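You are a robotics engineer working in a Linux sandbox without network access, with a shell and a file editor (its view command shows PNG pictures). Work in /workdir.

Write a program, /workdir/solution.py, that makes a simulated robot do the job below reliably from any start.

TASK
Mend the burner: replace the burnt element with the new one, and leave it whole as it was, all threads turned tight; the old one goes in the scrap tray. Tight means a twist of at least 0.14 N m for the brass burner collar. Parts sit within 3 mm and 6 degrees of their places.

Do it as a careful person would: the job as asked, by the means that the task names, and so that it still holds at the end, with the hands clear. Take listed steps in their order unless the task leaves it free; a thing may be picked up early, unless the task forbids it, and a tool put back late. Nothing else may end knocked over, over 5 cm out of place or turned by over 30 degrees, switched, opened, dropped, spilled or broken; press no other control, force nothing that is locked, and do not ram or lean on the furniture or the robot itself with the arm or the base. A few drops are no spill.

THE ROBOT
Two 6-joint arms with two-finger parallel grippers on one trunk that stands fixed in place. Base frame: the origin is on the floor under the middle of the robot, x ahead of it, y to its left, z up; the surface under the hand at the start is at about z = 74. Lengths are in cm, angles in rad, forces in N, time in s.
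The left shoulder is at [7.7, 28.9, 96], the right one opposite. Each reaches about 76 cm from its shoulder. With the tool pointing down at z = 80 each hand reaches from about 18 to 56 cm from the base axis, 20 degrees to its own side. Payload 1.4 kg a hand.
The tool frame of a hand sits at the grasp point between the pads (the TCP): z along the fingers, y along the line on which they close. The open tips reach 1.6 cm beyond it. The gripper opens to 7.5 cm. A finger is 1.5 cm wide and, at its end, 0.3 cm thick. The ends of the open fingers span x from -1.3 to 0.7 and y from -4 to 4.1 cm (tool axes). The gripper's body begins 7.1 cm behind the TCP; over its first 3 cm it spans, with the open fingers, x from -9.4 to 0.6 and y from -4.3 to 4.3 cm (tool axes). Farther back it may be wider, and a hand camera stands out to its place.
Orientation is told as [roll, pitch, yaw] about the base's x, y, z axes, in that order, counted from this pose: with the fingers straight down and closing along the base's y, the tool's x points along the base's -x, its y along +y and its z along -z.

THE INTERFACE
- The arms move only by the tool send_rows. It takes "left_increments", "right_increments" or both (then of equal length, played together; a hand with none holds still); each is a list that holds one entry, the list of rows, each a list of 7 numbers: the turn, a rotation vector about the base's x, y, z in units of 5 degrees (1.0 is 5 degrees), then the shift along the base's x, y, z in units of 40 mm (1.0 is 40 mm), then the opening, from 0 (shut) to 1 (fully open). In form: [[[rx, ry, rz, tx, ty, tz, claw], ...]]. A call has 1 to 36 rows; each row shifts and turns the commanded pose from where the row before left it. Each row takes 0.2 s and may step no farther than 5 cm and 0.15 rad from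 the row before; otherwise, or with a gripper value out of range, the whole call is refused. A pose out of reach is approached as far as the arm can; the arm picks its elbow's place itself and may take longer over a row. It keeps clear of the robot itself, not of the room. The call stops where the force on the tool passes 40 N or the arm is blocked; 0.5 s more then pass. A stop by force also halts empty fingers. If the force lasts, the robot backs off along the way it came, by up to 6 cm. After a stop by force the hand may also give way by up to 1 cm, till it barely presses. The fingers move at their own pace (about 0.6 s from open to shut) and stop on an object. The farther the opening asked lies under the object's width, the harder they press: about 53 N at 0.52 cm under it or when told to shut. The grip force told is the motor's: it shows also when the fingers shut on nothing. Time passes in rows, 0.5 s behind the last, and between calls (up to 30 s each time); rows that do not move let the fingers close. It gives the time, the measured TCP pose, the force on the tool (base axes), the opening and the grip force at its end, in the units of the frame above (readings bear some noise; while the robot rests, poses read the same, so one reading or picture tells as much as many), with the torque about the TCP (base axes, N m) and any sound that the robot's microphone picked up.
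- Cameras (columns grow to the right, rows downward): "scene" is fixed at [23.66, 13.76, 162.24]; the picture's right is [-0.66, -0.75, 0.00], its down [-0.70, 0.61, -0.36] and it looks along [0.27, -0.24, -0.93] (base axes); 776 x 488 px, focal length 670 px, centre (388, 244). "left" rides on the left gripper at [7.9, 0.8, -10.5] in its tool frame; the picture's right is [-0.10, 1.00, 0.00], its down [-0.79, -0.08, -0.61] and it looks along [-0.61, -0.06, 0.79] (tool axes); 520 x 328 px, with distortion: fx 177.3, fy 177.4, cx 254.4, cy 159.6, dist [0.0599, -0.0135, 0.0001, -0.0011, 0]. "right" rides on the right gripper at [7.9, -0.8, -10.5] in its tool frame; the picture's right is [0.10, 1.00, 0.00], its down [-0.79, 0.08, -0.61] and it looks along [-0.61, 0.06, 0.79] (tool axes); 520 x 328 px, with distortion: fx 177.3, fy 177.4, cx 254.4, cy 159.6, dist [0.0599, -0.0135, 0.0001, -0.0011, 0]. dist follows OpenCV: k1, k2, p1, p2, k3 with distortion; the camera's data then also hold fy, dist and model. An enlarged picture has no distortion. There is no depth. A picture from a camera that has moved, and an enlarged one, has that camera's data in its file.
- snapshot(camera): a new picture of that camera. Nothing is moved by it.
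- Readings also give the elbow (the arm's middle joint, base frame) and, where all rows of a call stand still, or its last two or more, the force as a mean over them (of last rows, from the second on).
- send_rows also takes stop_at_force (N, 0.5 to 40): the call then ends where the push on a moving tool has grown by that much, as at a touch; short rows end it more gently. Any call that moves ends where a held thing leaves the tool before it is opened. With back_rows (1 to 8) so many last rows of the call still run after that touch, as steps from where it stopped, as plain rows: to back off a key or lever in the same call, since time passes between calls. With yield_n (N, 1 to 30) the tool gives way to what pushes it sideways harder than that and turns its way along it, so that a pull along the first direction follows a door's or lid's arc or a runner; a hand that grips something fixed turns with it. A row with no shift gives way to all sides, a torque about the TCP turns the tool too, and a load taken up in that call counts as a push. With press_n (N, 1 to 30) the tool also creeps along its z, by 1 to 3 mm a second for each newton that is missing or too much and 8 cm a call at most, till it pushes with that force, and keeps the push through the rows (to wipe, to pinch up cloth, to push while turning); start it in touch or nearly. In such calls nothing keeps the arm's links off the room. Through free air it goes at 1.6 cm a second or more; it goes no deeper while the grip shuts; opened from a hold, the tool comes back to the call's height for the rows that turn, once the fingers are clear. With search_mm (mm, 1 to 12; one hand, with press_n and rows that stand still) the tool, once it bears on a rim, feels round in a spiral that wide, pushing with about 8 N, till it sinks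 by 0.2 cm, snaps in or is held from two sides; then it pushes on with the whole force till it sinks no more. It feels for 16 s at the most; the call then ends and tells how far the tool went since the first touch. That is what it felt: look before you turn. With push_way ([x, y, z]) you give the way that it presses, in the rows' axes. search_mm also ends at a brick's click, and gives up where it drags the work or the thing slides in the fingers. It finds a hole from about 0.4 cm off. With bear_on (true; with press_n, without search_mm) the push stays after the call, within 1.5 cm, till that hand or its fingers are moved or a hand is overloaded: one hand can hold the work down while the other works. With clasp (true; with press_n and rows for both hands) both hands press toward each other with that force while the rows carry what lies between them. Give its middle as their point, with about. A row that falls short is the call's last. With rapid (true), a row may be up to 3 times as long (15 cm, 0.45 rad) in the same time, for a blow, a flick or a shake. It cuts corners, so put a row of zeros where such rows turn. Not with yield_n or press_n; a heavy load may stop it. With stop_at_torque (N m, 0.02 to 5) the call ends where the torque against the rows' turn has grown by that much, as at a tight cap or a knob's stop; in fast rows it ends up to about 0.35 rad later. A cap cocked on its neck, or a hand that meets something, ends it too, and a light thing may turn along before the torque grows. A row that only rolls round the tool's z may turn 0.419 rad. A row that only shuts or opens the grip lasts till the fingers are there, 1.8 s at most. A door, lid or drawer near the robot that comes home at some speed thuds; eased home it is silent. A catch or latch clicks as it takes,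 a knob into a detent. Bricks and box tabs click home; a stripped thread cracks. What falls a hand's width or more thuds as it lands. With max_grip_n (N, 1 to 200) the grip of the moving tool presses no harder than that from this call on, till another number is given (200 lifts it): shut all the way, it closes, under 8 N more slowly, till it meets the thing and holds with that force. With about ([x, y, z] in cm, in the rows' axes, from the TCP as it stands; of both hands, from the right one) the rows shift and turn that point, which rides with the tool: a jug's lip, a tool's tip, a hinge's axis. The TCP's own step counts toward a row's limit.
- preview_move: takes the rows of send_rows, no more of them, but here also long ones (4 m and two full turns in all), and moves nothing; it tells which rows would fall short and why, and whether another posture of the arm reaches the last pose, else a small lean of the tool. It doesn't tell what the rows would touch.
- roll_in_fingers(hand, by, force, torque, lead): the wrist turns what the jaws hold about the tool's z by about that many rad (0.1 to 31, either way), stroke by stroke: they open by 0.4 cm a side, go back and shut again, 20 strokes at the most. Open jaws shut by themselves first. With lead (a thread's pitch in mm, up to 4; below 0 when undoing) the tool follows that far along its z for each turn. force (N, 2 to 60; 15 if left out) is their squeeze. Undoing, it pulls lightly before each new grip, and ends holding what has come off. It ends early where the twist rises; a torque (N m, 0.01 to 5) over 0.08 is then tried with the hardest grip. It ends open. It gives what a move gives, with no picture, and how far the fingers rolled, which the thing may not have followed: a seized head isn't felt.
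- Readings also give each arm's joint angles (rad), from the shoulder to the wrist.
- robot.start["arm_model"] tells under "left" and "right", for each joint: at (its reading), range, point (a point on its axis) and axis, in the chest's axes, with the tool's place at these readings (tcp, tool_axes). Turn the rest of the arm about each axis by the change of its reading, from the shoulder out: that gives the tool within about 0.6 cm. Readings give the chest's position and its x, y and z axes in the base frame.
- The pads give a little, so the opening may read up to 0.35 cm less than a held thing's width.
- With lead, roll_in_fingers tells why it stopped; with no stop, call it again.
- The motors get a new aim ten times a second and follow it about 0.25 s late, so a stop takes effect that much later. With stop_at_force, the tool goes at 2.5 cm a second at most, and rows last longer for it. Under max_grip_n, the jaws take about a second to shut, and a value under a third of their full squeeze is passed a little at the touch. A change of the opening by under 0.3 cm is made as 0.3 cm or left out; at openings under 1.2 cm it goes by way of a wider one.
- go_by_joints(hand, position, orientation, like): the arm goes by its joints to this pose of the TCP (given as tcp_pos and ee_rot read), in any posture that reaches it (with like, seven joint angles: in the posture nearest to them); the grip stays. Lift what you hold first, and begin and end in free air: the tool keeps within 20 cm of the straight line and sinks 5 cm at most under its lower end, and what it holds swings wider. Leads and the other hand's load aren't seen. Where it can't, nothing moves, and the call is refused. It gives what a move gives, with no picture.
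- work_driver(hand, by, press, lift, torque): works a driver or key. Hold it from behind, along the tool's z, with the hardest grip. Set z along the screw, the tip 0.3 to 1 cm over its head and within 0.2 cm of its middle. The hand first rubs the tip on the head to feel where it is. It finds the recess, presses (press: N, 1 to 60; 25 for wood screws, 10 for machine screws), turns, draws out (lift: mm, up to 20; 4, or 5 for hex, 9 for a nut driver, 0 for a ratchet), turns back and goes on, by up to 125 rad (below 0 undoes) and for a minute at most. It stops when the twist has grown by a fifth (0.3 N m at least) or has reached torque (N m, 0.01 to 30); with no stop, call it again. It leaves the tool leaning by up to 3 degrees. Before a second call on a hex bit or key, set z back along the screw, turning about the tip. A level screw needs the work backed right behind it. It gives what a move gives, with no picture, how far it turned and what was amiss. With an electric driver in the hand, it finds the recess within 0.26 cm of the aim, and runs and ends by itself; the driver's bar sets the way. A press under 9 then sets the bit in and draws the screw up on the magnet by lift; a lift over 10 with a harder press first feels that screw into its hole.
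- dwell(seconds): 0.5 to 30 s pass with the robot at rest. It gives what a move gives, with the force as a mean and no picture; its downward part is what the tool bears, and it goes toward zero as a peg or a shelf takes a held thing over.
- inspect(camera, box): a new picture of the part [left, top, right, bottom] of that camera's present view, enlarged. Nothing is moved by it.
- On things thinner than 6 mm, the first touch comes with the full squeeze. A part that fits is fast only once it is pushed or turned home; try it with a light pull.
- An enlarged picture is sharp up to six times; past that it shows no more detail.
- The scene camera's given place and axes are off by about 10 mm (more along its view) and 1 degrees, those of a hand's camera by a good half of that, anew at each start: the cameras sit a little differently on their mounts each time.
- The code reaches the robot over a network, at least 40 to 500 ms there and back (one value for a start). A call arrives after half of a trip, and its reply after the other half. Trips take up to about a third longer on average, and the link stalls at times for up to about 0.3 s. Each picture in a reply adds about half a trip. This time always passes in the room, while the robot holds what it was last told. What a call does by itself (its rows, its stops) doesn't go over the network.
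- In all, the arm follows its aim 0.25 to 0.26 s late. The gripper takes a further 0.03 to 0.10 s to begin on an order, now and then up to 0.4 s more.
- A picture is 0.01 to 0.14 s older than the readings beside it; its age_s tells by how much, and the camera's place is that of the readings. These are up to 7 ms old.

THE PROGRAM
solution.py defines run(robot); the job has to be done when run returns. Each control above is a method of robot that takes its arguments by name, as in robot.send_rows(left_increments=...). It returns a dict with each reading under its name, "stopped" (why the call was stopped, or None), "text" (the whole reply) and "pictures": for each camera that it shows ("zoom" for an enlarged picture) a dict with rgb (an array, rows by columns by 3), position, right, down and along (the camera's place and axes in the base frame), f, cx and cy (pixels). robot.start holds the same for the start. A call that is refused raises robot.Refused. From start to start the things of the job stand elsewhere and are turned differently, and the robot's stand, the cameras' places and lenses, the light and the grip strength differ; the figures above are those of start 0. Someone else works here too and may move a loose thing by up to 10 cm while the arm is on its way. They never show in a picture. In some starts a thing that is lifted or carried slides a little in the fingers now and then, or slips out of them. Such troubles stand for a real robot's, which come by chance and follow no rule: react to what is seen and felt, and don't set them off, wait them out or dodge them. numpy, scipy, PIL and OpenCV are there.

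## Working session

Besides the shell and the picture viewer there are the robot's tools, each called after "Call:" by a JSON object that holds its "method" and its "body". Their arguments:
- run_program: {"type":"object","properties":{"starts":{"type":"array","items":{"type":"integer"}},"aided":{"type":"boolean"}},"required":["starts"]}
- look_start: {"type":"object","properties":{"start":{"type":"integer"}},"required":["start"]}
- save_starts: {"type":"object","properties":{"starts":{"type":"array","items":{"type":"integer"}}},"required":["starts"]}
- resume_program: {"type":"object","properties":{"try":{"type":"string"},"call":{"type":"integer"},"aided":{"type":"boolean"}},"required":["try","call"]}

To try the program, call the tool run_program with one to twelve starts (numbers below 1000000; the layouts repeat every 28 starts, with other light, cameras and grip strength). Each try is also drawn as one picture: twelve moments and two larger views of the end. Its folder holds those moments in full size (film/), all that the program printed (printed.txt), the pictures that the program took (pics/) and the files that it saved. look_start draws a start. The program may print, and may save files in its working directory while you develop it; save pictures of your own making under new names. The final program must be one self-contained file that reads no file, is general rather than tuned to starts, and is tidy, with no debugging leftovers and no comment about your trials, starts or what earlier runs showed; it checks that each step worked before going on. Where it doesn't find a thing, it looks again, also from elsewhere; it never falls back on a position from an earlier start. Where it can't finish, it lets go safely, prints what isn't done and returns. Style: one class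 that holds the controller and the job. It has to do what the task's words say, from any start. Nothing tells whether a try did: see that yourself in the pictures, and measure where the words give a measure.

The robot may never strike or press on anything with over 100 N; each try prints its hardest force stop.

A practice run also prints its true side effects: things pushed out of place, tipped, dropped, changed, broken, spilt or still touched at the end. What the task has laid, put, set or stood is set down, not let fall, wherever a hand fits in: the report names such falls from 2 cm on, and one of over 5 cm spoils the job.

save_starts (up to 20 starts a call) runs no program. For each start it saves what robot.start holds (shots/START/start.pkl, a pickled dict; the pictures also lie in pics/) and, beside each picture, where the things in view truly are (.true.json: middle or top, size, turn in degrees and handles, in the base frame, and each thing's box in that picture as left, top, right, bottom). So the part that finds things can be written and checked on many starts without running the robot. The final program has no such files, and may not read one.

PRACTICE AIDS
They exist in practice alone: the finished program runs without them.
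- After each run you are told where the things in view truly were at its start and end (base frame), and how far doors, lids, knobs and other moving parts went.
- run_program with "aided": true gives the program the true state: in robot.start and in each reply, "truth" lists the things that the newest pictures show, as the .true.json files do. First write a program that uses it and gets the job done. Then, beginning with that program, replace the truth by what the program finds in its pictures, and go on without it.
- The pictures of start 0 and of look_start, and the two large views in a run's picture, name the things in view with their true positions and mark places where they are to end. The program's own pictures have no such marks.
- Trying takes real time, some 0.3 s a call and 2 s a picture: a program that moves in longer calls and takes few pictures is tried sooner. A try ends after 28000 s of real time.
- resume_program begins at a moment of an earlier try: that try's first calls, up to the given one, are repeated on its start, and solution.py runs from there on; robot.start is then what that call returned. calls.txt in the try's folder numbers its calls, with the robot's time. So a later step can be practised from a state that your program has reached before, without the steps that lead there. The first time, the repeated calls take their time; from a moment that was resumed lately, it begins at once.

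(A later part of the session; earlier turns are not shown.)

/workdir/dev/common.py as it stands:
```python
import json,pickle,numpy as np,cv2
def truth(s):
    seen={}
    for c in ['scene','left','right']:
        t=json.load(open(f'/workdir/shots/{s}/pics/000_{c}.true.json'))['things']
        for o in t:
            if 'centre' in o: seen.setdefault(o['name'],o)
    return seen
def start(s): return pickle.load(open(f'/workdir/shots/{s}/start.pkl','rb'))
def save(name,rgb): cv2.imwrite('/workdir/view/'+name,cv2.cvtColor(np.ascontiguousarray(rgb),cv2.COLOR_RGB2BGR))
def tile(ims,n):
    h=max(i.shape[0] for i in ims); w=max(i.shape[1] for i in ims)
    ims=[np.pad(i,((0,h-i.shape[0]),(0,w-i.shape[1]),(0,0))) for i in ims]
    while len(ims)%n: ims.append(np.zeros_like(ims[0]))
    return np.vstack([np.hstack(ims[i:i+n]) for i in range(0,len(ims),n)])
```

View /workdir/view/a.png

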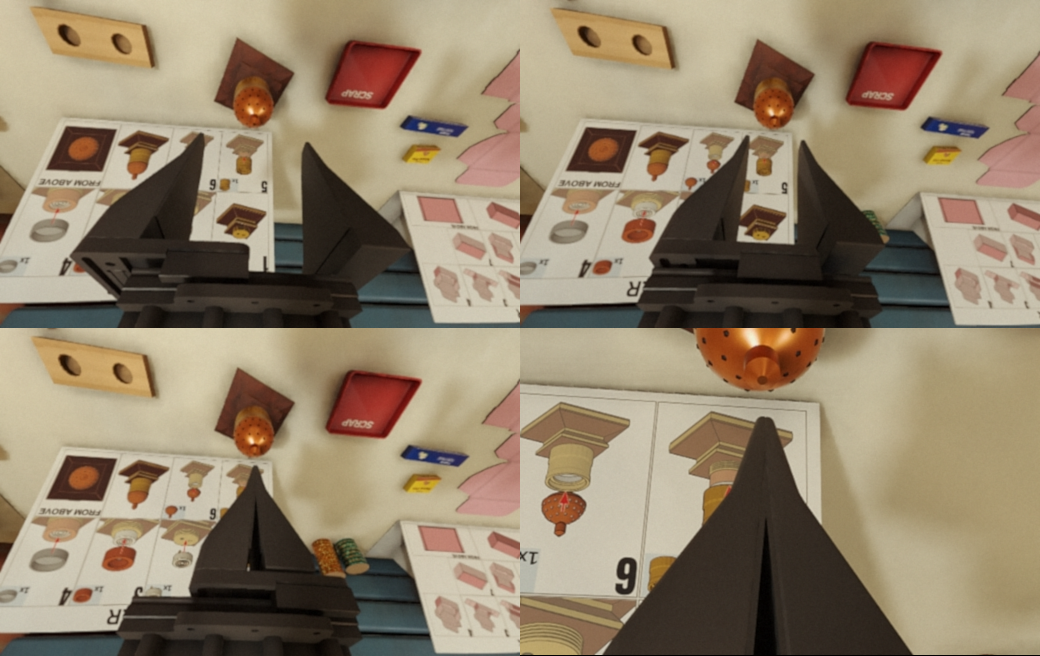

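View /workdir/runs/004_start3/film.png

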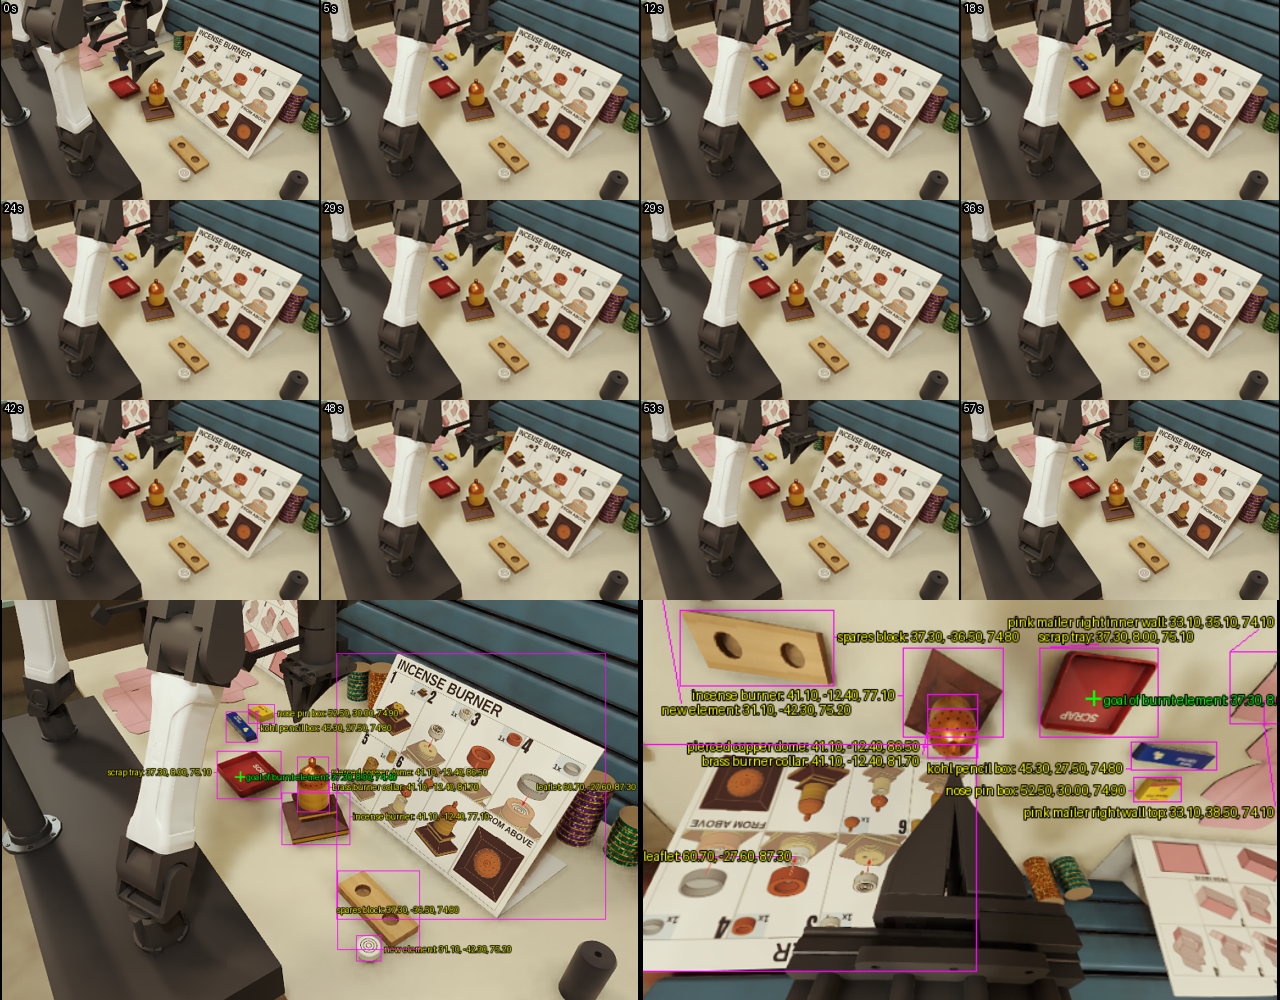

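```bash
cd /workdir/dev; cat >> common.py <<'E'
def camR(p): return np.array([p['right'],p['down'],p['along']],float).T
def project(p,X,R=None,t=None):
    R=camR(p) if R is None else R; t=np.array(p['position']) if t is None else t
    c=(np.atleast_2d(X)-t)@R
    x=c[:,0]/c[:,2]; y=c[:,1]/c[:,2]
    if 'dist' in p:
        k1,k2,p1,p2,k3=p['dist']; r2=x*x+y*y; k=1+k1*r2+k2*r2*r2+k3*r2**3
        x,y=x*k+2*p1*x*y+p2*(r2+2*x*x),y*k+p1*(r2+2*y*y)+2*p2*x*y
    return np.c_[p['f']*x+p['cx'],p.get('fy',p['f'])*y+p['cy']]
E
python3 -c "
from common import *
for s in range(28):
  d=start(s); out='%2d'%s
  for c in ['scene','left','right']:
    p=d['pictures'][c]
    t=json.load(open(f'/workdir/shots/{s}/pics/000_{c}.true.json'))['things']
    out+=' |%s f%.0f %s'%(c[0],p['f'],p['rgb'].shape[1])
    for o in t:
        if o['name'] in('new element','brass burner collar') and 'box' in o:
            b=o['box']; u=project(p,o['centre'])[0]
            out+=' (%4.1f,%4.1f)'%tuple(np.degrees((np.array([b[0]+b[2],b[1]+b[3]])/2-u)/p['f']))
  print(out)
for s in range(0,28,5):
  d=start(s); p=d['pictures']['right']; print(p['f'],p['cx'],p['cy'],p['dist'],np.round(p['position']-d['right_tcp_pos'],1),d['left_tcp_pos'],d['right_tcp_pos'],d['chest position'])
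"
```

```text
 0 |s f670 776 ( 0.5, 0.2) ( 0.5, 0.9) |l f177 520 (-1.8,-7.2) (-1.5,-7.4) |r f177 520 ( 3.5, 0.5) ( 2.2,-0.7)
 1 |s f670 776 (-0.2,-0.1) (-0.4, 0.4) |l f177 520 (-4.1, 0.3) |r f177 520 ( 1.3, 2.0) ( 2.7,-1.3)
 2 |s f622 776 ( 0.1,-0.9) ( 0.2,-0.3) |l f177 520 (-1.8,-0.1) |r f177 520 ( 3.3, 0.7) ( 3.0,-3.3)
 3 |s f610 776 ( 1.2,-0.6) ( 1.1, 0.4) |l f177 520 (-1.6,-3.8) ( 0.1,-3.7) |r f177 520 (-6.0,-3.1) (-1.6,-2.3)
 4 |s f627 776 ( 1.1,-0.2) ( 1.0, 0.6) |l f177 520 (-0.1,-5.3) |r f177 520 ( 1.8,-0.8) ( 3.0,-4.6)
 5 |s f670 776 ( 0.3,-0.5) ( 0.3,-0.5) |l f177 520 ( 0.2,-0.8) ( 0.4,-1.8) |r f177 520 ( 0.5, 3.0) ( 0.9,-1.8)
 6 |s f670 776 ( 1.0,-0.6) ( 0.6,-0.3) |l f177 520 (-6.4,-5.4) (-2.5,-6.7) |r f177 520 (-0.6, 1.5) (-0.5,-3.4)
 7 |s f670 776 ( 0.2,-0.1) ( 0.3, 0.2) |l f177 520 (-2.8, 1.1) |r f177 520 (-1.9, 1.8) (-4.8, 1.2)
 8 |s f646 776 ( 0.3, 1.2) ( 0.2, 1.4) |l f177 520 |r f177 520 ( 2.8,-1.5) ( 1.8,-3.5)
 9 |s f670 776 ( 0.6,-0.5) ( 0.6, 0.4) |l f177 520 (-1.4,-1.0) (-0.7,-2.6) |r f177 520 ( 1.4, 1.8)
10 |s f670 776 ( 0.5, 0.7) ( 0.2, 1.4) |l f177 520 ( 4.9,-2.7) ( 0.7,-4.7) |r f177 520 ( 0.6, 2.3) ( 1.2, 3.1)
11 |s f588 776 (-0.4,-0.7) (-0.5, 0.0) |l f177 520 ( 1.3,-0.6) ( 0.0,-2.5) |r f177 520 ( 1.4, 2.2) (-0.4, 0.6)
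12 |s f620 776 (-0.0, 0.5) (-0.1, 1.2) |l f177 520 (-7.8, 3.2) (-7.3, 1.3) |r f177 520 ( 0.5, 2.7) (-1.1, 0.1)
13 |s f670 776 (-0.8,-0.6) (-0.7, 0.5) |l f177 520 (-0.3,-3.1) ( 0.2,-5.1) |r f177 520 ( 1.9,-0.1) ( 2.5,-0.5)
14 |s f670 776 ( 1.5, 0.4) ( 1.5, 0.9) |l f177 520 ( 2.5,-0.9) ( 1.5,-4.2) |r f177 520 ( 4.2, 1.0) ( 1.8,-1.1)
15 |s f597 776 (-0.8,-2.1) (-0.6,-1.9) |l f177 520 (-2.1, 3.7) |r f177 520 (-0.5, 1.9) (-0.3, 0.2)
16 |s f670 776 (-0.3,-0.6) (-0.4, 0.1) |l f177 520 (-1.3, 0.7) (-2.6,-1.5) |r f177 520 (-1.6,-0.2) (-4.3, 0.2)
17 |s f670 776 (-0.7,-1.6) (-0.6,-0.7) |l f177 520 (-15.9, 0.3) (-10.2, 0.5) |r f177 520 ( 0.8,-3.1) (-0.8,-2.5)
18 |s f606 776 (-0.1, 0.3) (-0.4, 0.9) |l f177 520 (-1.5,-1.6) (-2.4,-4.9) |r f177 520 ( 2.0, 0.6)
19 |s f670 776 (-0.9,-1.1) (-0.4,-0.5) |l f177 520 (-5.2,-4.5) (-2.5,-4.1) |r f177 520 (-0.1, 2.2) (-0.3,-0.4)
20 |s f670 776 (-0.1,-0.6) (-0.1,-0.1) |l f177 520 ( 1.2, 2.0) ( 1.6,-0.0) |r f177 520 (-2.2,-0.9)
21 |s f670 776 (-0.2,-0.7) (-0.1,-0.2) |l f177 520 ( 0.1,-1.9) ( 4.2,-2.7) |r f177 520 (-2.9,-2.7) (-2.5,-4.8)
22 |s f670 776 (-0.6,-0.2) (-0.5, 0.7) |l f177 520 ( 3.5, 2.5) |r f177 520 ( 0.2, 3.1) (-0.9, 2.5)
23 |s f605 776 ( 0.5, 0.1) (-0.1, 1.1) |l f177 520 (-4.9, 0.6) (-3.3,-0.7) |r f177 520 (-0.5, 1.1) ( 0.7,-1.0)
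24 |s f670 776 ( 0.1, 0.5) ( 0.1, 1.2) |l f177 520 (-3.6, 3.2) (-4.2, 0.8) |r f177 520 ( 1.7, 0.4) ( 0.1,-0.5)
25 |s f670 776 ( 0.3,-0.7) ( 0.1, 0.2) |l f177 520 (-2.6, 4.4) |r f177 520 ( 1.3, 1.9) ( 0.8,-1.6)
26 |s f670 776 ( 1.1,-0.3) ( 1.2, 0.6) |l f177 520 (-2.2, 1.7) (-3.8,-2.5) |r f177 520 (-0.6, 1.4) (-2.5,-0.6)
27 |s f670 776 ( 0.1, 0.2) (-0.1, 0.8) |l f177 520 (-0.0,-1.7) |r f177 520 (-1.2,-2.7) (-0.6,-3.8)
177.3 254.4 159.6 [ 0.0599 -0.0135  0.0001 -0.0011  0.    ] [-7.9 -0.8 10.4] [31.33, 11.56, 99.12] [28.61, -17.32, 99.23] [-0.01, 0.01, 96.01]
177.3 254.4 159.6 [ 0.0599 -0.0135  0.0001 -0.0011  0.    ] [-7.8 -0.8 10.4] [26.58, 6.07, 99.27] [31.41, -23.89, 99.21] [0.01, -0.02, 95.99]
177.3 254.4 159.6 [ 0.0599 -0.0135  0.0001 -0.0011  0.    ] [-8.  -0.8 10.4] [26.69, 5.32, 99.24] [30.84, -24.92, 99.24] [0.0, 0.01, 96.01]
177.3 254.4 159.6 [ 0.0599 -0.0135  0.0001 -0.0011  0.    ] [-7.8 -0.8 10.4] [27.16, 2.91, 99.3] [33.39, -21.1, 99.2] [0.01, -0.01, 95.97]
177.3 254.4 159.6 [ 0.0599 -0.0135  0.0001 -0.0011  0.    ] [-7.8 -0.7 10.5] [30.55, 25.13, 99.21] [27.16, -1.96, 99.12] [-0.0, 0.0, 95.99]
177.3 254.4 159.6 [ 0.0599 -0.0135  0.0001 -0.0011  0.    ] [-7.8 -0.8 10.5] [26.85, 5.23, 99.26] [32.89, -21.78, 99.19] [-0.01, 0.01, 96.0]
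```

```bash
cd /workdir/dev; cat > base0.py <<'E'
import numpy as np, cv2, pickle
from scipy.spatial.transform import Rotation as Rot
DOWN=np.diag([-1.,1.,-1.])
def rv(v): return cv2.Rodrigues(np.asarray(v,float))[0]
def lg(R): return Rot.from_matrix(R).as_rotvec()
def T_(R,p):
    T=np.eye(4); T[:3,:3]=R; T[:3,3]=p; return T
def ori(yaw,lean=0.): return rv([0,0,yaw])@rv([0,-lean,0])@DOWN
def fk(m,q,jac=False):
    R=np.eye(3); t=np.array([0,0,96.]); ax=[];pt=[]
    for i in range(7):
        a=np.array(m['axis'][i],float); p=np.array(m['point'][i],float)
        ax.append(R@a); pt.append(R@p+t)
        r=rv(a*(q[i]-m['at'][i])); t=t+R@(p-r@p); R=R@r
    u,_,v=np.linalg.svd(np.array(m['tool_axes']).T)
    T=T_(R@u@v,R@np.array(m['tcp'])+t)
    if jac:
        ax=np.array(ax); return T,np.r_[np.cross(ax,T[:3,3]-np.array(pt)).T,ax.T]
    return T
def ik(m,R,p,q=None):
    q=np.array(m['at'] if q is None else q,float); lo,hi=np.array(m['range']).T
    for it in range(60):
        T,J=fk(m,q,True); W=np.array([1,1,1,20,20,20])
        e=np.r_[p-T[:3,3],lg(R@T[:3,:3].T)]*W; J=J*W[:,None]
        if np.linalg.norm(e)<1e-2: return q,True
        d=np.linalg.solve(J.T@J+.5*np.eye(7),J.T@e); d*=min(1,.4/abs(d).max())
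        q=np.clip(q+d,lo,hi)
    return q,False
class B:
    def __init__(s,robot):
        s.robot=robot; s.r=robot.start; s.log=[]
        s.model=robot.start.get('arm_model') or pickle.load(open('/workdir/shots/0/start.pkl','rb'))['arm_model']
        s.cmd={h:s.read(h) for h in('left','right')}; s.claw={h:min(1,s.r[h+'_opening']/7.5) for h in('left','right')}
        s.tr={}; s.note(robot.start)
    def note(s,r):
        t=r.get('truth')
        if t:
            for o in (t['things'] if isinstance(t,dict) else t):
                if 'centre' in o: s.tr[o['name']]=o
    def read(s,h): return T_(Rot.from_euler('xyz',s.r[h+'_ee_rot']).as_matrix()@DOWN,s.r[h+'_tcp_pos'])
    def show(s,h,tag=''):
        r=s.r; print(tag,r['clock'],h[0],r[h+'_tcp_pos'],r[h+'_ee_rot'],'F',r.get(h+'_mean force',r[h+'_ft_force']),'M',r[h+'_moment'],'op',r[h+'_opening'],r[h+'_grip_force'],r['stopped'] or '',[l for l in r['text'].split('\n') if not l.startswith(('clock','left_','right_','chest','left joints','right joints'))])
    def move(s,h,p=None,R=None,claw=None,step=2.5,turn=.12,rest=0,**k):
        C=s.cmd[h]; p=C[:3,3] if p is None else np.array(p,float); R=C[:3,:3] if R is None else R
        if claw is not None: s.claw[h]=claw
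        d=p-C[:3,3]; w=lg(R@C[:3,:3].T); n=max(1,int(np.ceil(max(np.linalg.norm(d)/step,np.linalg.norm(w)/turn))))
        rows=[[*(np.degrees(w)/5/n),*(d/4/n),s.claw[h]]]*n+[[0]*6+[s.claw[h]]]*rest
        for i in range(0,len(rows),36):
            s.r=s.robot.send_rows(**{h+'_increments':[[[float(x) for x in r] for r in rows[i:i+36]]]},**k)
            if s.r['stopped']: s.cmd[h]=s.read(h); s.show(h,'STOP'); return False
        s.cmd[h]=T_(R,p); return True
    def cam(s,h):
        sg=1 if h=='left' else -1
        M=np.array([[-.1*sg,1,0],[-.79,-.08*sg,-.61],[-.61,-.06*sg,.79]]).T; u,_,v=np.linalg.svd(M)
        return s.read(h)@T_(u@v,[7.9,.8*sg,-10.5])
    def pic(s,h,at=None,half=8.,tag=''):
        if at is None: r=s.robot.snapshot(camera=h); p=r['pictures'][h]
        else:
            if h=='scene':
                c=s.scene; x=(np.array(at)-c['position'])@np.array([c['right'],c['down'],c['along']]).T; f=c['f']; u=x[:2]/x[2]*f+[c['cx'],c['cy']]; W,H=776,488
            else:
                C=s.cam(h); x=(np.array(at)-C[:3,3])@C[:3,:3]; f=177.3; u=x[:2]/x[2]; r2=u@u; u=u*(1+.06*r2-.0135*r2*r2)*f+[254.4,159.6]; W,H=520,328
            b=min(H/2-1,max(half/x[2]*f,H/13)); a=b*W/H
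            u=np.clip(u,[a,b],[W-a,H-b])
            r=s.robot.inspect(camera=h,box=[int(u[0]-a),int(u[1]-b),int(u[0]+a),int(u[1]+b)]); p=r['pictures']['zoom']
        s.note(r)
        s.log.append(dict(tag=tag,hand=h,pic=p,truth=r.get('truth'),r={k:v for k,v in s.r.items() if k not in('pictures','text')}))
        return p
    def dump(s): pickle.dump(dict(log=s.log,model=s.model,tr=s.tr),open('log.pkl','wb'))
E
cat > e1.py <<'E'
def run(robot):
    b=B(robot); b.scene=robot.start['pictures']['scene']
    c=np.array(b.tr['incense burner']['centre']); c[2]=80
    b.pic('scene',c+[0,0,1],10)
    rng=np.random.default_rng(1)
    try:
      for h,sg,N in(('right',-1,30),):
        o='left' if h=='right' else 'right'
        b.move(o,[26,-sg*25,100],ori(0))
        az=np.arctan2(c[1]-30*sg,c[0]-6)
        poses=[]
        while len(poses)<N:
            yaw=az+rng.uniform(-1.9,1.9)
            R=rv([0,0,az])@rv([rng.uniform(-.25,.25),-rng.uniform(0,.5),0])@ori(yaw-az)
            p=c+[rng.uniform(-9,1),rng.uniform(-7,7),rng.uniform(14,19)]
            x=R.T@(c-p)-[7.9,0,-10.5]; x/=np.linalg.norm(x)
            if not(-.45<x[0]<-.15 and abs(x[1])<.35): continue
            q,ok=ik(b.model[h],R,p)
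            if ok and q[3]>.5: poses.append((yaw,p,R))
        poses=sorted(poses[:N//2],key=lambda a:a[0])+sorted(poses[N//2:],key=lambda a:-a[0])
        for yaw,p,R in poses:
            b.move(h,p,R,rest=2); b.pic(h,c,10)
    finally: b.dump()
E
cat base0.py e1.py > ../solution.py
```

```text
(no output)
```

Call:
{"method": "run_program", "body": {"starts": [3,6], "aided": true}}

```text
start 3: the program ran to its end; ended at 93 s after 62 calls; force stops 0; side effects: none; picture: runs/005_start3/film.png
truly, at the start (base frame, cm): incense burner middle [41.1, -12.4, 77.1], turned -110.0 degrees; new element middle [31.1, -42.3, 75.2], turned -106.0 degrees; pierced copper dome middle [41.1, -12.4, 86.5], turned -110.0 degrees; brass burner collar middle [41.1, -12.4, 81.7], turned -110.0 degrees; scrap tray top [37.3, 8.0, 74.4], turned -90.0 degrees; scrap tray middle [37.3, 8.0, 75.1], turned -90.0 degrees; spares block middle [37.3, -36.5, 74.8], turned -90.0 degrees; leaflet middle [60.7, -27.6, 87.3], turned -88.0 degrees; kohl pencil box middle [45.3, 27.5, 74.8], turned -93.0 degrees; pink mailer right inner wall middle [33.1, 35.1, 74.1], turned to 0.0 degrees (shut 90.0, open 0.0); pink mailer right wall top middle [33.1, 38.5, 74.1], turned to 0.0 degrees (shut 90.0, open 0.0); nose pin box middle [52.5, 30.0, 74.9], turned -86.0 degrees
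truly, at the end (base frame, cm): incense burner middle [41.1, -12.4, 77.1], turned -110.0 degrees; new element middle [31.1, -42.3, 75.2], turned -106.0 degrees; pierced copper dome middle [41.1, -12.4, 86.5], turned -110.0 degrees; brass burner collar middle [41.1, -12.4, 81.7], turned -110.0 degrees; scrap tray top [37.3, 8.0, 74.4], turned -90.0 degrees; pink mailer right inner wall middle [33.1, 35.1, 74.1], turned to 0.0 degrees (shut 90.0, open 0.0); pink mailer right wall top middle [33.1, 38.5, 74.1], turned to 0.0 degrees (shut 90.0, open 0.0); pink mailer right front ear middle [24.4, 43.0, 74.1], turned to -0.0 degrees (shut 90.0, open 0.0); pink mailer right outer wall middle [33.1, 42.0, 74.1], turned to -0.0 degrees (shut 90.0, open 0.0); kohl pencil box middle [45.3, 27.5, 74.8], turned -93.0 degrees; leaflet middle [60.7, -27.6, 87.3], turned -88.0 degrees; scrap tray middle [37.3, 8.0, 75.1], turned -90.0 degrees; spares block middle [37.3, -36.5, 74.8], turned -90.0 degrees; pink mailer right back ear middle [41.7, 43.0, 74.1], turned to 0.0 degrees (shut 90.0, open 0.0); nose pin box middle [52.5, 30.0, 74.9], turned -86.0 degrees; pink mailer front wall middle [24.3, 55.0, 74.1], turned to 0.0 degrees (shut 90.0, open 0.0)
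truly, parts that move: pink mailer right inner wall turns from 90 (shut) to 0 (open) degrees: 0 at the start, 0 to 0 on the way, 0 at the end; pink mailer right wall top turns from 90 (shut) to 0 (open) degrees: 0 at the start, 0 to 0 on the way, 0 at the end; pink mailer right front ear turns from 90 (shut) to 0 (open) degrees: -0 at the start, -0 to -0 on the way, -0 at the end; pink mailer right outer wall turns from 90 (shut) to 0 (open) degrees: -0 at the start, -0 to -0 on the way, -0 at the end; pink mailer right back ear turns from 90 (shut) to 0 (open) degrees: 0 at the start, 0 to 0 on the way, 0 at the end; pink mailer front wall turns from 90 (shut) to 0 (open) degrees: 0 at the start, 0 to 0 on the way, 0 at the end

start 6: the program ran to its end; ended at 72 s after 62 calls; force stops 0; side effects: none; picture: runs/005_start6/film.png
truly, at the start (base frame, cm): incense burner middle [39.7, -9.8, 77.1], turned -57.0 degrees; new element middle [36.1, -47.5, 75.2], turned 24.0 degrees; pierced copper dome middle [39.7, -9.8, 86.5], turned -57.0 degrees; brass burner collar middle [39.7, -9.8, 81.7], turned -57.0 degrees; scrap tray top [42.3, 8.0, 74.4], turned -90.0 degrees; scrap tray middle [42.3, 8.0, 75.1], turned -90.0 degrees; spares block middle [42.3, -36.5, 74.8], turned -90.0 degrees; pink mailer right inner wall middle [38.1, 35.1, 74.1], turned to 0.0 degrees (shut 90.0, open 0.0); kohl pencil box middle [50.3, 27.5, 74.8], turned -93.0 degrees; leaflet middle [70.7, -14.6, 87.3], turned -108.0 degrees; pink mailer right wall top middle [38.1, 38.5, 74.1], turned to 0.0 degrees (shut 90.0, open 0.0); pink mailer right front ear middle [29.4, 43.0, 74.1], turned to -0.0 degrees (shut 90.0, open 0.0)
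truly, at the end (base frame, cm): incense burner middle [39.7, -9.8, 77.1], turned -57.0 degrees; new element middle [36.1, -47.5, 75.2], turned 24.0 degrees; pierced copper dome middle [39.7, -9.8, 86.5], turned -57.0 degrees; brass burner collar middle [39.7, -9.8, 81.7], turned -57.0 degrees; scrap tray top [42.3, 8.0, 74.4], turned -90.0 degrees; pink mailer right inner wall middle [38.1, 35.1, 74.1], turned to 0.0 degrees (shut 90.0, open 0.0); scrap tray middle [42.3, 8.0, 75.1], turned -90.0 degrees; pink mailer right wall top middle [38.1, 38.5, 74.1], turned to 0.0 degrees (shut 90.0, open 0.0); pink mailer right front ear middle [29.4, 43.0, 74.1], turned to -0.0 degrees (shut 90.0, open 0.0); pink mailer right outer wall middle [38.1, 42.0, 74.1], turned to -0.0 degrees (shut 90.0, open 0.0); kohl pencil box middle [50.3, 27.5, 74.8], turned -93.0 degrees; spares block middle [42.3, -36.5, 74.8], turned -90.0 degrees; pink mailer right back ear middle [46.8, 43.0, 74.1], turned to 0.0 degrees (shut 90.0, open 0.0); leaflet middle [70.7, -14.6, 87.3], turned -108.0 degrees; pink mailer front wall middle [29.3, 55.0, 74.1], turned to 0.0 degrees (shut 90.0, open 0.0); nose pin box middle [57.5, 30.0, 74.9], turned -86.0 degrees
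truly, parts that move: pink mailer right inner wall turns from 90 (shut) to 0 (open) degrees: 0 at the start, 0 to 0 on the way, 0 at the end; pink mailer right wall top turns from 90 (shut) to 0 (open) degrees: 0 at the start, 0 to 0 on the way, 0 at the end; pink mailer right front ear turns from 90 (shut) to 0 (open) degrees: -0 at the start, -0 to -0 on the way, -0 at the end; pink mailer right outer wall turns from 90 (shut) to 0 (open) degrees: -0 at the start, -0 to -0 on the way, -0 at the end; pink mailer right back ear turns from 90 (shut) to 0 (open) degrees: 0 at the start, 0 to 0 on the way, 0 at the end; pink mailer front wall turns from 90 (shut) to 0 (open) degrees: 0 at the start, 0 to 0 on the way, 0 at the end
```

```bash
cd /workdir; ls runs runs/*start6
```

```text
runs:
003_start3
004_start3
005_start3
005_start6

runs/005_start6:
calls.txt
film
film.png
log.pkl
pics
printed.txt
solution.py
```

```bash
cd /workdir/dev; python3 -c "
from common import *
L=pickle.load(open('../runs/005_start6/log.pkl','rb'))['log']
print(L[1]['truth'])
save('a.png',tile([l['pic']['rgb'] for l in L[1:28:3]],3))
" | cut -c1-600
```

```text
[{'name': 'incense burner', 'centre': [39.7, -9.8, 77.1], 'size': [11.0, 11.0, 6.2], 'yaw': -57.0, 'tilt': 0, 'foot_top_z': [74.0, 80.2]}, {'name': 'new element', 'centre': [36.1, -47.5, 75.2], 'size': [3.6, 3.6, 2.4], 'yaw': 24.0, 'tilt': 0, 'foot_top_z': [74.0, 76.4]}, {'name': 'pierced copper dome', 'centre': [39.7, -9.8, 86.5], 'size': [5.8, 5.8, 5.8], 'yaw': -57.0, 'tilt': 0, 'foot_top_z': [83.6, 89.4]}, {'name': 'brass burner collar', 'centre': [39.7, -9.8, 81.7], 'size': [5.9, 5.9, 5.1], 'yaw': -57.0, 'tilt': 0, 'foot_top_z': [79.2, 84.3]}, {'name': 'scrap tray', 'top': [42.3, 8.0, 74.4
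```

View /workdir/view/a.png

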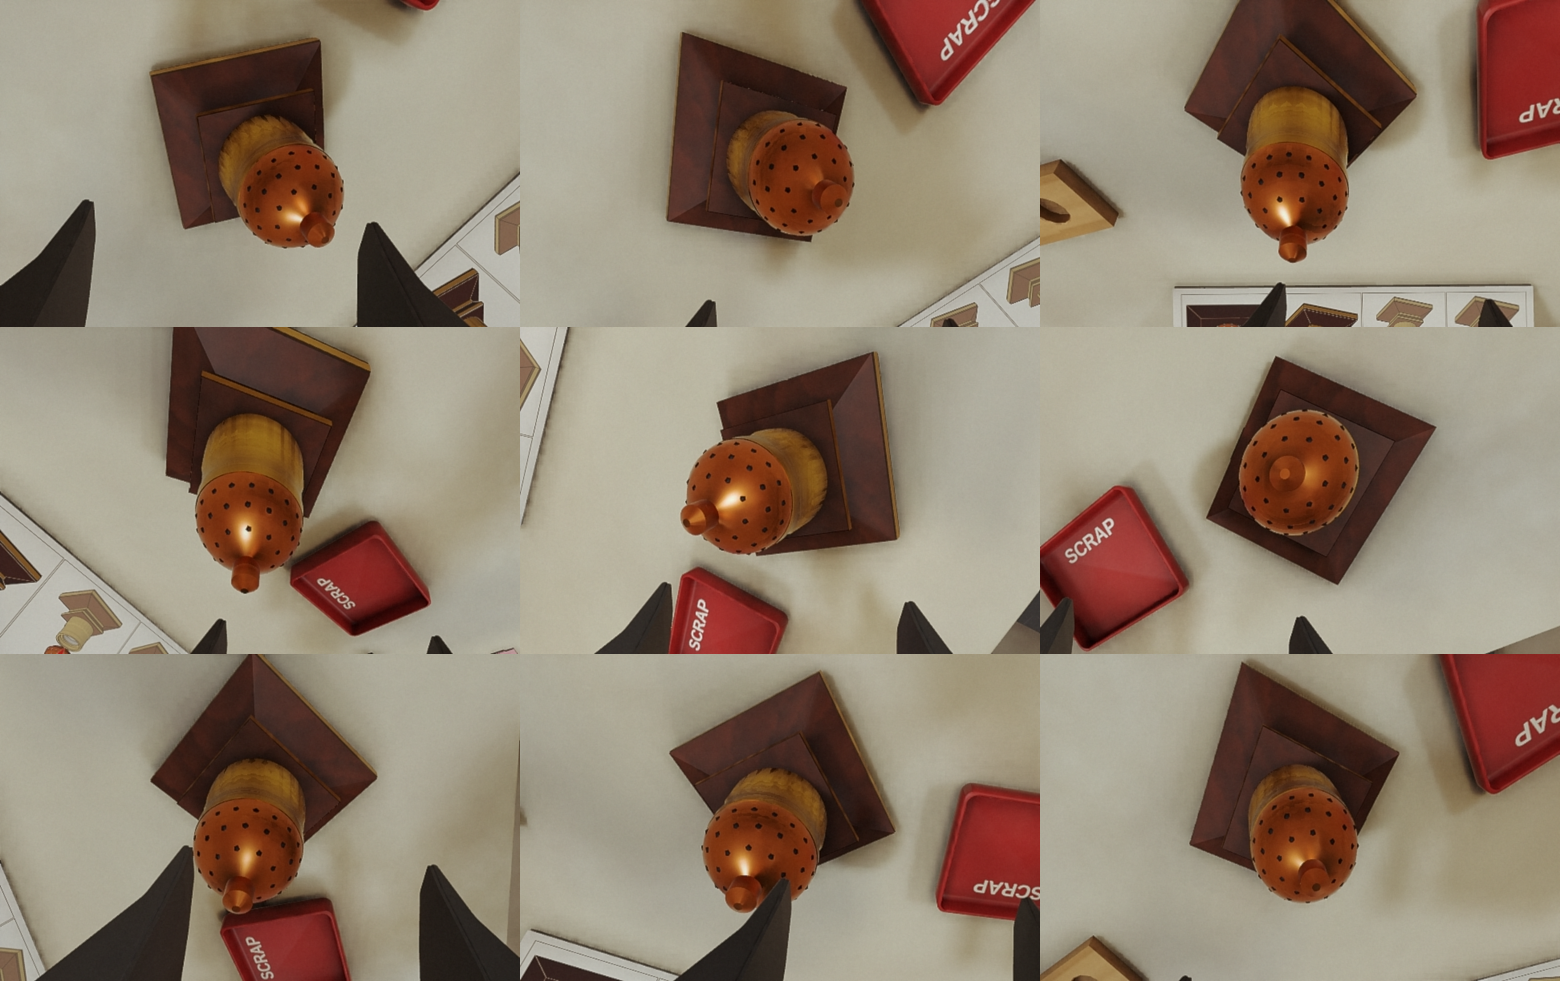

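```bash
cd /workdir/dev; cat > e2.py <<'E'
def run(robot):
    b=B(robot); b.scene=robot.start['pictures']['scene']
    c=np.array(b.tr['incense burner']['centre']); c[2]=81.5
    b.move('left',[24,25,105],ori(0,.3))
    b.pic('scene',c,10)
    h='right'
    az=np.arctan2(c[1]+30,c[0]-6); u=np.array([np.cos(az),np.sin(az),0])
    R=ori(az,1.25)
    b.move(h,c-u*6+[0,0,16],R)
    b.move(h,c-u*7+[0,0,5],R,rest=2)
    b.pic(h); b.pic(h,c,9); b.pic(h,c+[0,0,4],4.5); b.pic(h,c+[0,0,-4],4.5)
    b.dump()
E
cat base0.py e2.py > ../solution.py
```

```text
(no output)
```

Call:
{"method": "run_program", "body": {"starts": [15], "aided": true}}

```text
start 15: the program ran to its end; ended at 8 s after 8 calls; force stops 0; side effects: none; picture: runs/006_start15/film.png
truly, at the start (base frame, cm): incense burner middle [45.9, -13.0, 77.1], turned -39.0 degrees; new element middle [58.8, -46.7, 75.2], turned -8.0 degrees; pierced copper dome middle [45.9, -13.0, 86.5], turned -39.0 degrees; brass burner collar middle [45.9, -13.0, 81.7], turned -39.0 degrees; scrap tray top [47.3, 8.0, 74.4], turned -90.0 degrees; spares block middle [47.3, -36.5, 74.8], turned -90.0 degrees; scrap tray middle [47.3, 8.0, 75.1], turned -90.0 degrees; leaflet middle [69.6, -12.6, 87.3], turned -99.0 degrees; pink mailer right inner wall middle [43.1, 35.1, 74.1], turned to 0.0 degrees (shut 90.0, open 0.0); kohl pencil box middle [55.3, 27.5, 74.8], turned -93.0 degrees
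truly, at the end (base frame, cm): incense burner middle [45.9, -13.0, 77.1], turned -39.0 degrees; new element middle [58.8, -46.7, 75.2], turned -8.0 degrees; pierced copper dome middle [45.9, -13.0, 86.5], turned -39.0 degrees; brass burner collar middle [45.9, -13.0, 81.7], turned -39.0 degrees; scrap tray top [47.3, 8.0, 74.4], turned -90.0 degrees; spares block middle [47.3, -36.5, 74.8], turned -90.0 degrees; scrap tray middle [47.3, 8.0, 75.1], turned -90.0 degrees; leaflet middle [69.6, -12.6, 87.3], turned -99.0 degrees; pink mailer right front ear middle [34.4, 43.0, 74.1], turned to -0.0 degrees (shut 90.0, open 0.0); pink mailer right inner wall middle [43.1, 35.1, 74.1], turned to 0.0 degrees (shut 90.0, open 0.0); pink mailer right wall top middle [43.1, 38.5, 74.1], turned to 0.0 degrees (shut 90.0, open 0.0); pink mailer right outer wall middle [43.1, 42.0, 74.1], turned to -0.0 degrees (shut 90.0, open 0.0); kohl pencil box middle [55.3, 27.5, 74.8], turned -93.0 degrees; pink mailer front wall middle [34.3, 55.0, 74.1], turned to 0.0 degrees (shut 90.0, open 0.0)
truly, parts that move: pink mailer right inner wall turns from 90 (shut) to 0 (open) degrees: 0 at the start, 0 to 0 on the way, 0 at the end; pink mailer right front ear turns from 90 (shut) to 0 (open) degrees: -0 at the start, -0 to -0 on the way, -0 at the end; pink mailer right wall top turns from 90 (shut) to 0 (open) degrees: 0 at the start, 0 to 0 on the way, 0 at the end; pink mailer right outer wall turns from 90 (shut) to 0 (open) degrees: -0 at the start, -0 to -0 on the way, -0 at the end; pink mailer front wall turns from 90 (shut) to 0 (open) degrees: 0 at the start, 0 to 0 on the way, 0 at the end
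```

```bash
cd /workdir/dev; python3 -c "
from common import *
L=pickle.load(open('../runs/006_start15/log.pkl','rb'))['log']
save('a.png',tile([L[0]['pic']['rgb']]+[cv2.resize(l['pic']['rgb'][::-1,::-1],None,fx=1.5,fy=1.5,interpolation=cv2.INTER_CUBIC) for l in L[2:]],2))
" 
```

```text
(no output)
```

View /workdir/view/a.png

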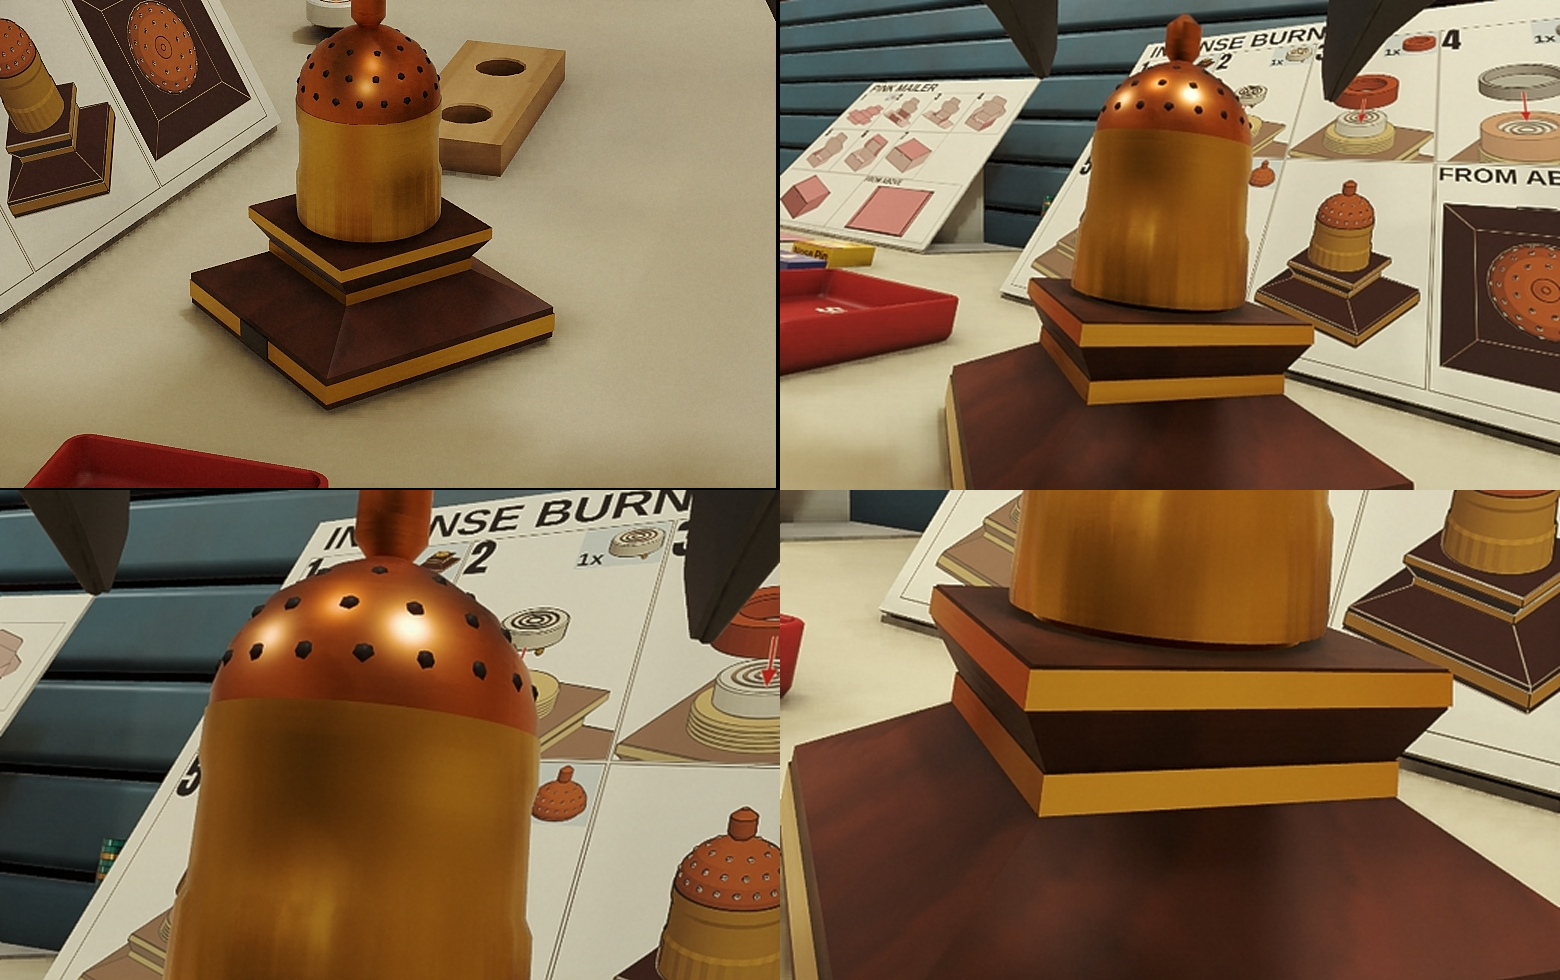

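```bash
cd /workdir/dev; cat > dims.py <<'E'
from common import *
from base0 import rv
from scipy.optimize import least_squares
L=pickle.load(open('../runs/006_start15/log.pkl','rb'))['log']
p=L[0]['pic']; im=p['rgb']
big=cv2.resize(im[150:420,180:570],None,fx=4,fy=4,interpolation=cv2.INTER_CUBIC)
save('a.png',big)
print({k:v for k,v in p.items() if k!='rgb'})
E
python3 dims.py
```

```text
{'position': array([ 21.5 ,  60.6 , 116.93]), 'right': array([-0.9559, -0.2938,  0.    ]), 'down': array([-0.1062,  0.3455, -0.9324]), 'along': array([ 0.2739, -0.8912, -0.3615]), 'f': 2077.7, 'cx': 431.5, 'cy': 122.2, 'age_s': 0.051}
```

View /workdir/view/a.png

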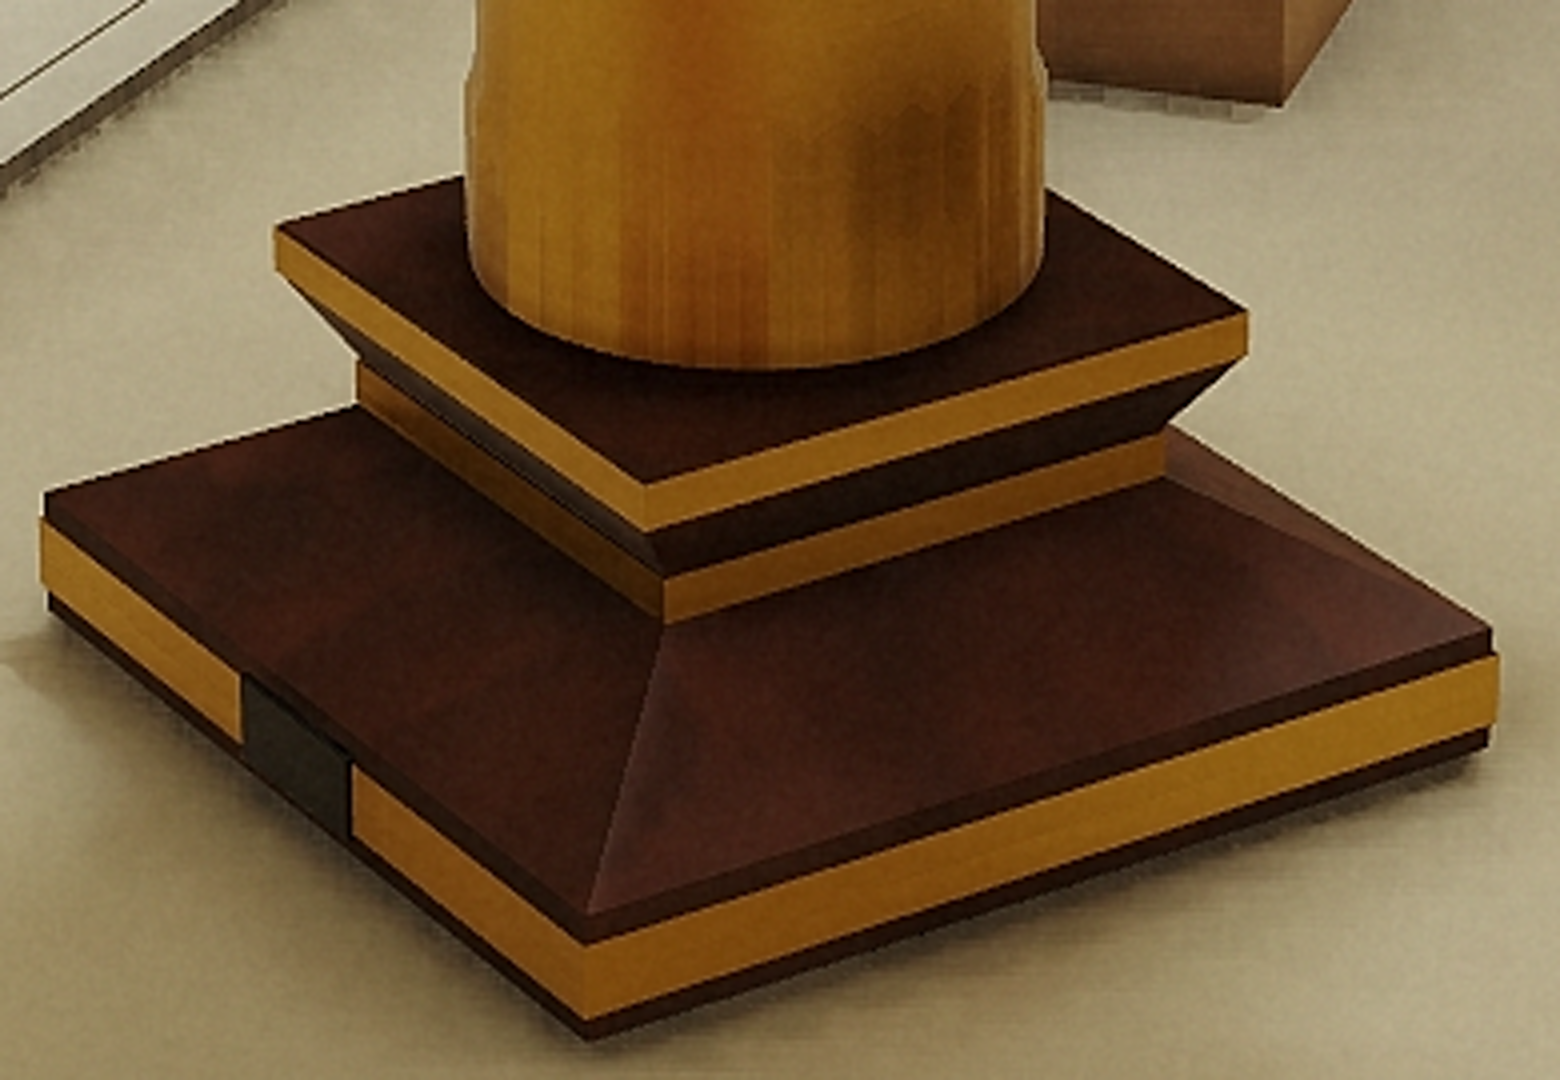

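```bash
cd /workdir/dev; cat >> dims.py <<'E'
P={'bot':[(48,607),(589,1041),(1487,745)],'top':[(45,492),(588,912),(1492,628)],'gl':[(42,585),(587,1020),(1497,721)],'gh':[(41,517),(586,945),(1499,654)],
'wl':[(358,402),(664,626),(1164,476)],'wh':[(357,360),(664,580),(1165,435)],'pl':[(277,268),(646,532),(1247,353)],'ph':[(275,227),(645,483),(1247,310)]}
Rb=rv([0,0,np.radians(-39)]); c=np.array([45.9,-13,74])
cs=np.array([[1,1],[-1,1],[-1,-1]])
print(project(p,np.c_[cs*5.5,[0,0,0]]@Rb.T+c))
def mod(x):
    R=rv(x[:3])@Rb; t=c+x[3:6]; d=np.r_[5.5,0,x[6:]].reshape(-1,2); r=[]
    for (k,v),(h,z) in zip(P.items(),d):
        r.append(project(p,np.c_[cs*h,[z]*3]@R.T+t)-(np.array(v)/4+[180,150]))
    return np.ravel(r)
x=least_squares(mod,np.r_[np.zeros(6),5.5,1.2,5.5,.2,5.5,1,3,3,3,3.5,3.6,4.6,3.6,5]); print(abs(x.fun).max()); x=x.x
print(np.degrees(x[:3]),x[3:6]); print(x[6:].reshape(-1,2).round(3))
R=rv(x[:3])@Rb; t=c+x[3:6]
im=cv2.resize(im[0:260,250:490],None,fx=4,fy=4,interpolation=cv2.INTER_CUBIC)
for r,z in[(2.95,5.2),(2.95,6.8),(2.82,7.1),(2.82,9),(2.9,9.3),(2.9,10.3),(2.8,11),(2.4,12),(1.7,12.8),(.5,13.4),(.7,13.8)]:
    a=np.linspace(0,2*np.pi,60); u=(project(p,np.c_[r*np.cos(a),r*np.sin(a),a*0+z]@R.T+t)-[250,0])*4
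    for k in u: cv2.circle(im,(int(k[0]),int(k[1])),1,(0,255,255),-1)
save('a.png',im)
E
python3 dims.py
```

```text
{'position': array([ 21.5 ,  60.6 , 116.93]), 'right': array([-0.9559, -0.2938,  0.    ]), 'down': array([-0.1062,  0.3455, -0.9324]), 'along': array([ 0.2739, -0.8912, -0.3615]), 'f': 2077.7, 'cx': 431.5, 'cy': 122.2, 'age_s': 0.051}
[[214.06955221 389.33520609]
 [349.19854398 502.48996894]
 [574.17317057 423.95689811]]
0.5863352502958037
[-0.80651867 -0.74965451  0.43959997] [ 1.28618567 -1.05347987  3.42386751]
[[5.492 1.387]
 [5.554 0.274]
 [5.544 1.08 ]
 [3.048 2.771]
 [3.046 3.262]
 [3.643 4.244]
 [3.638 4.742]]
```

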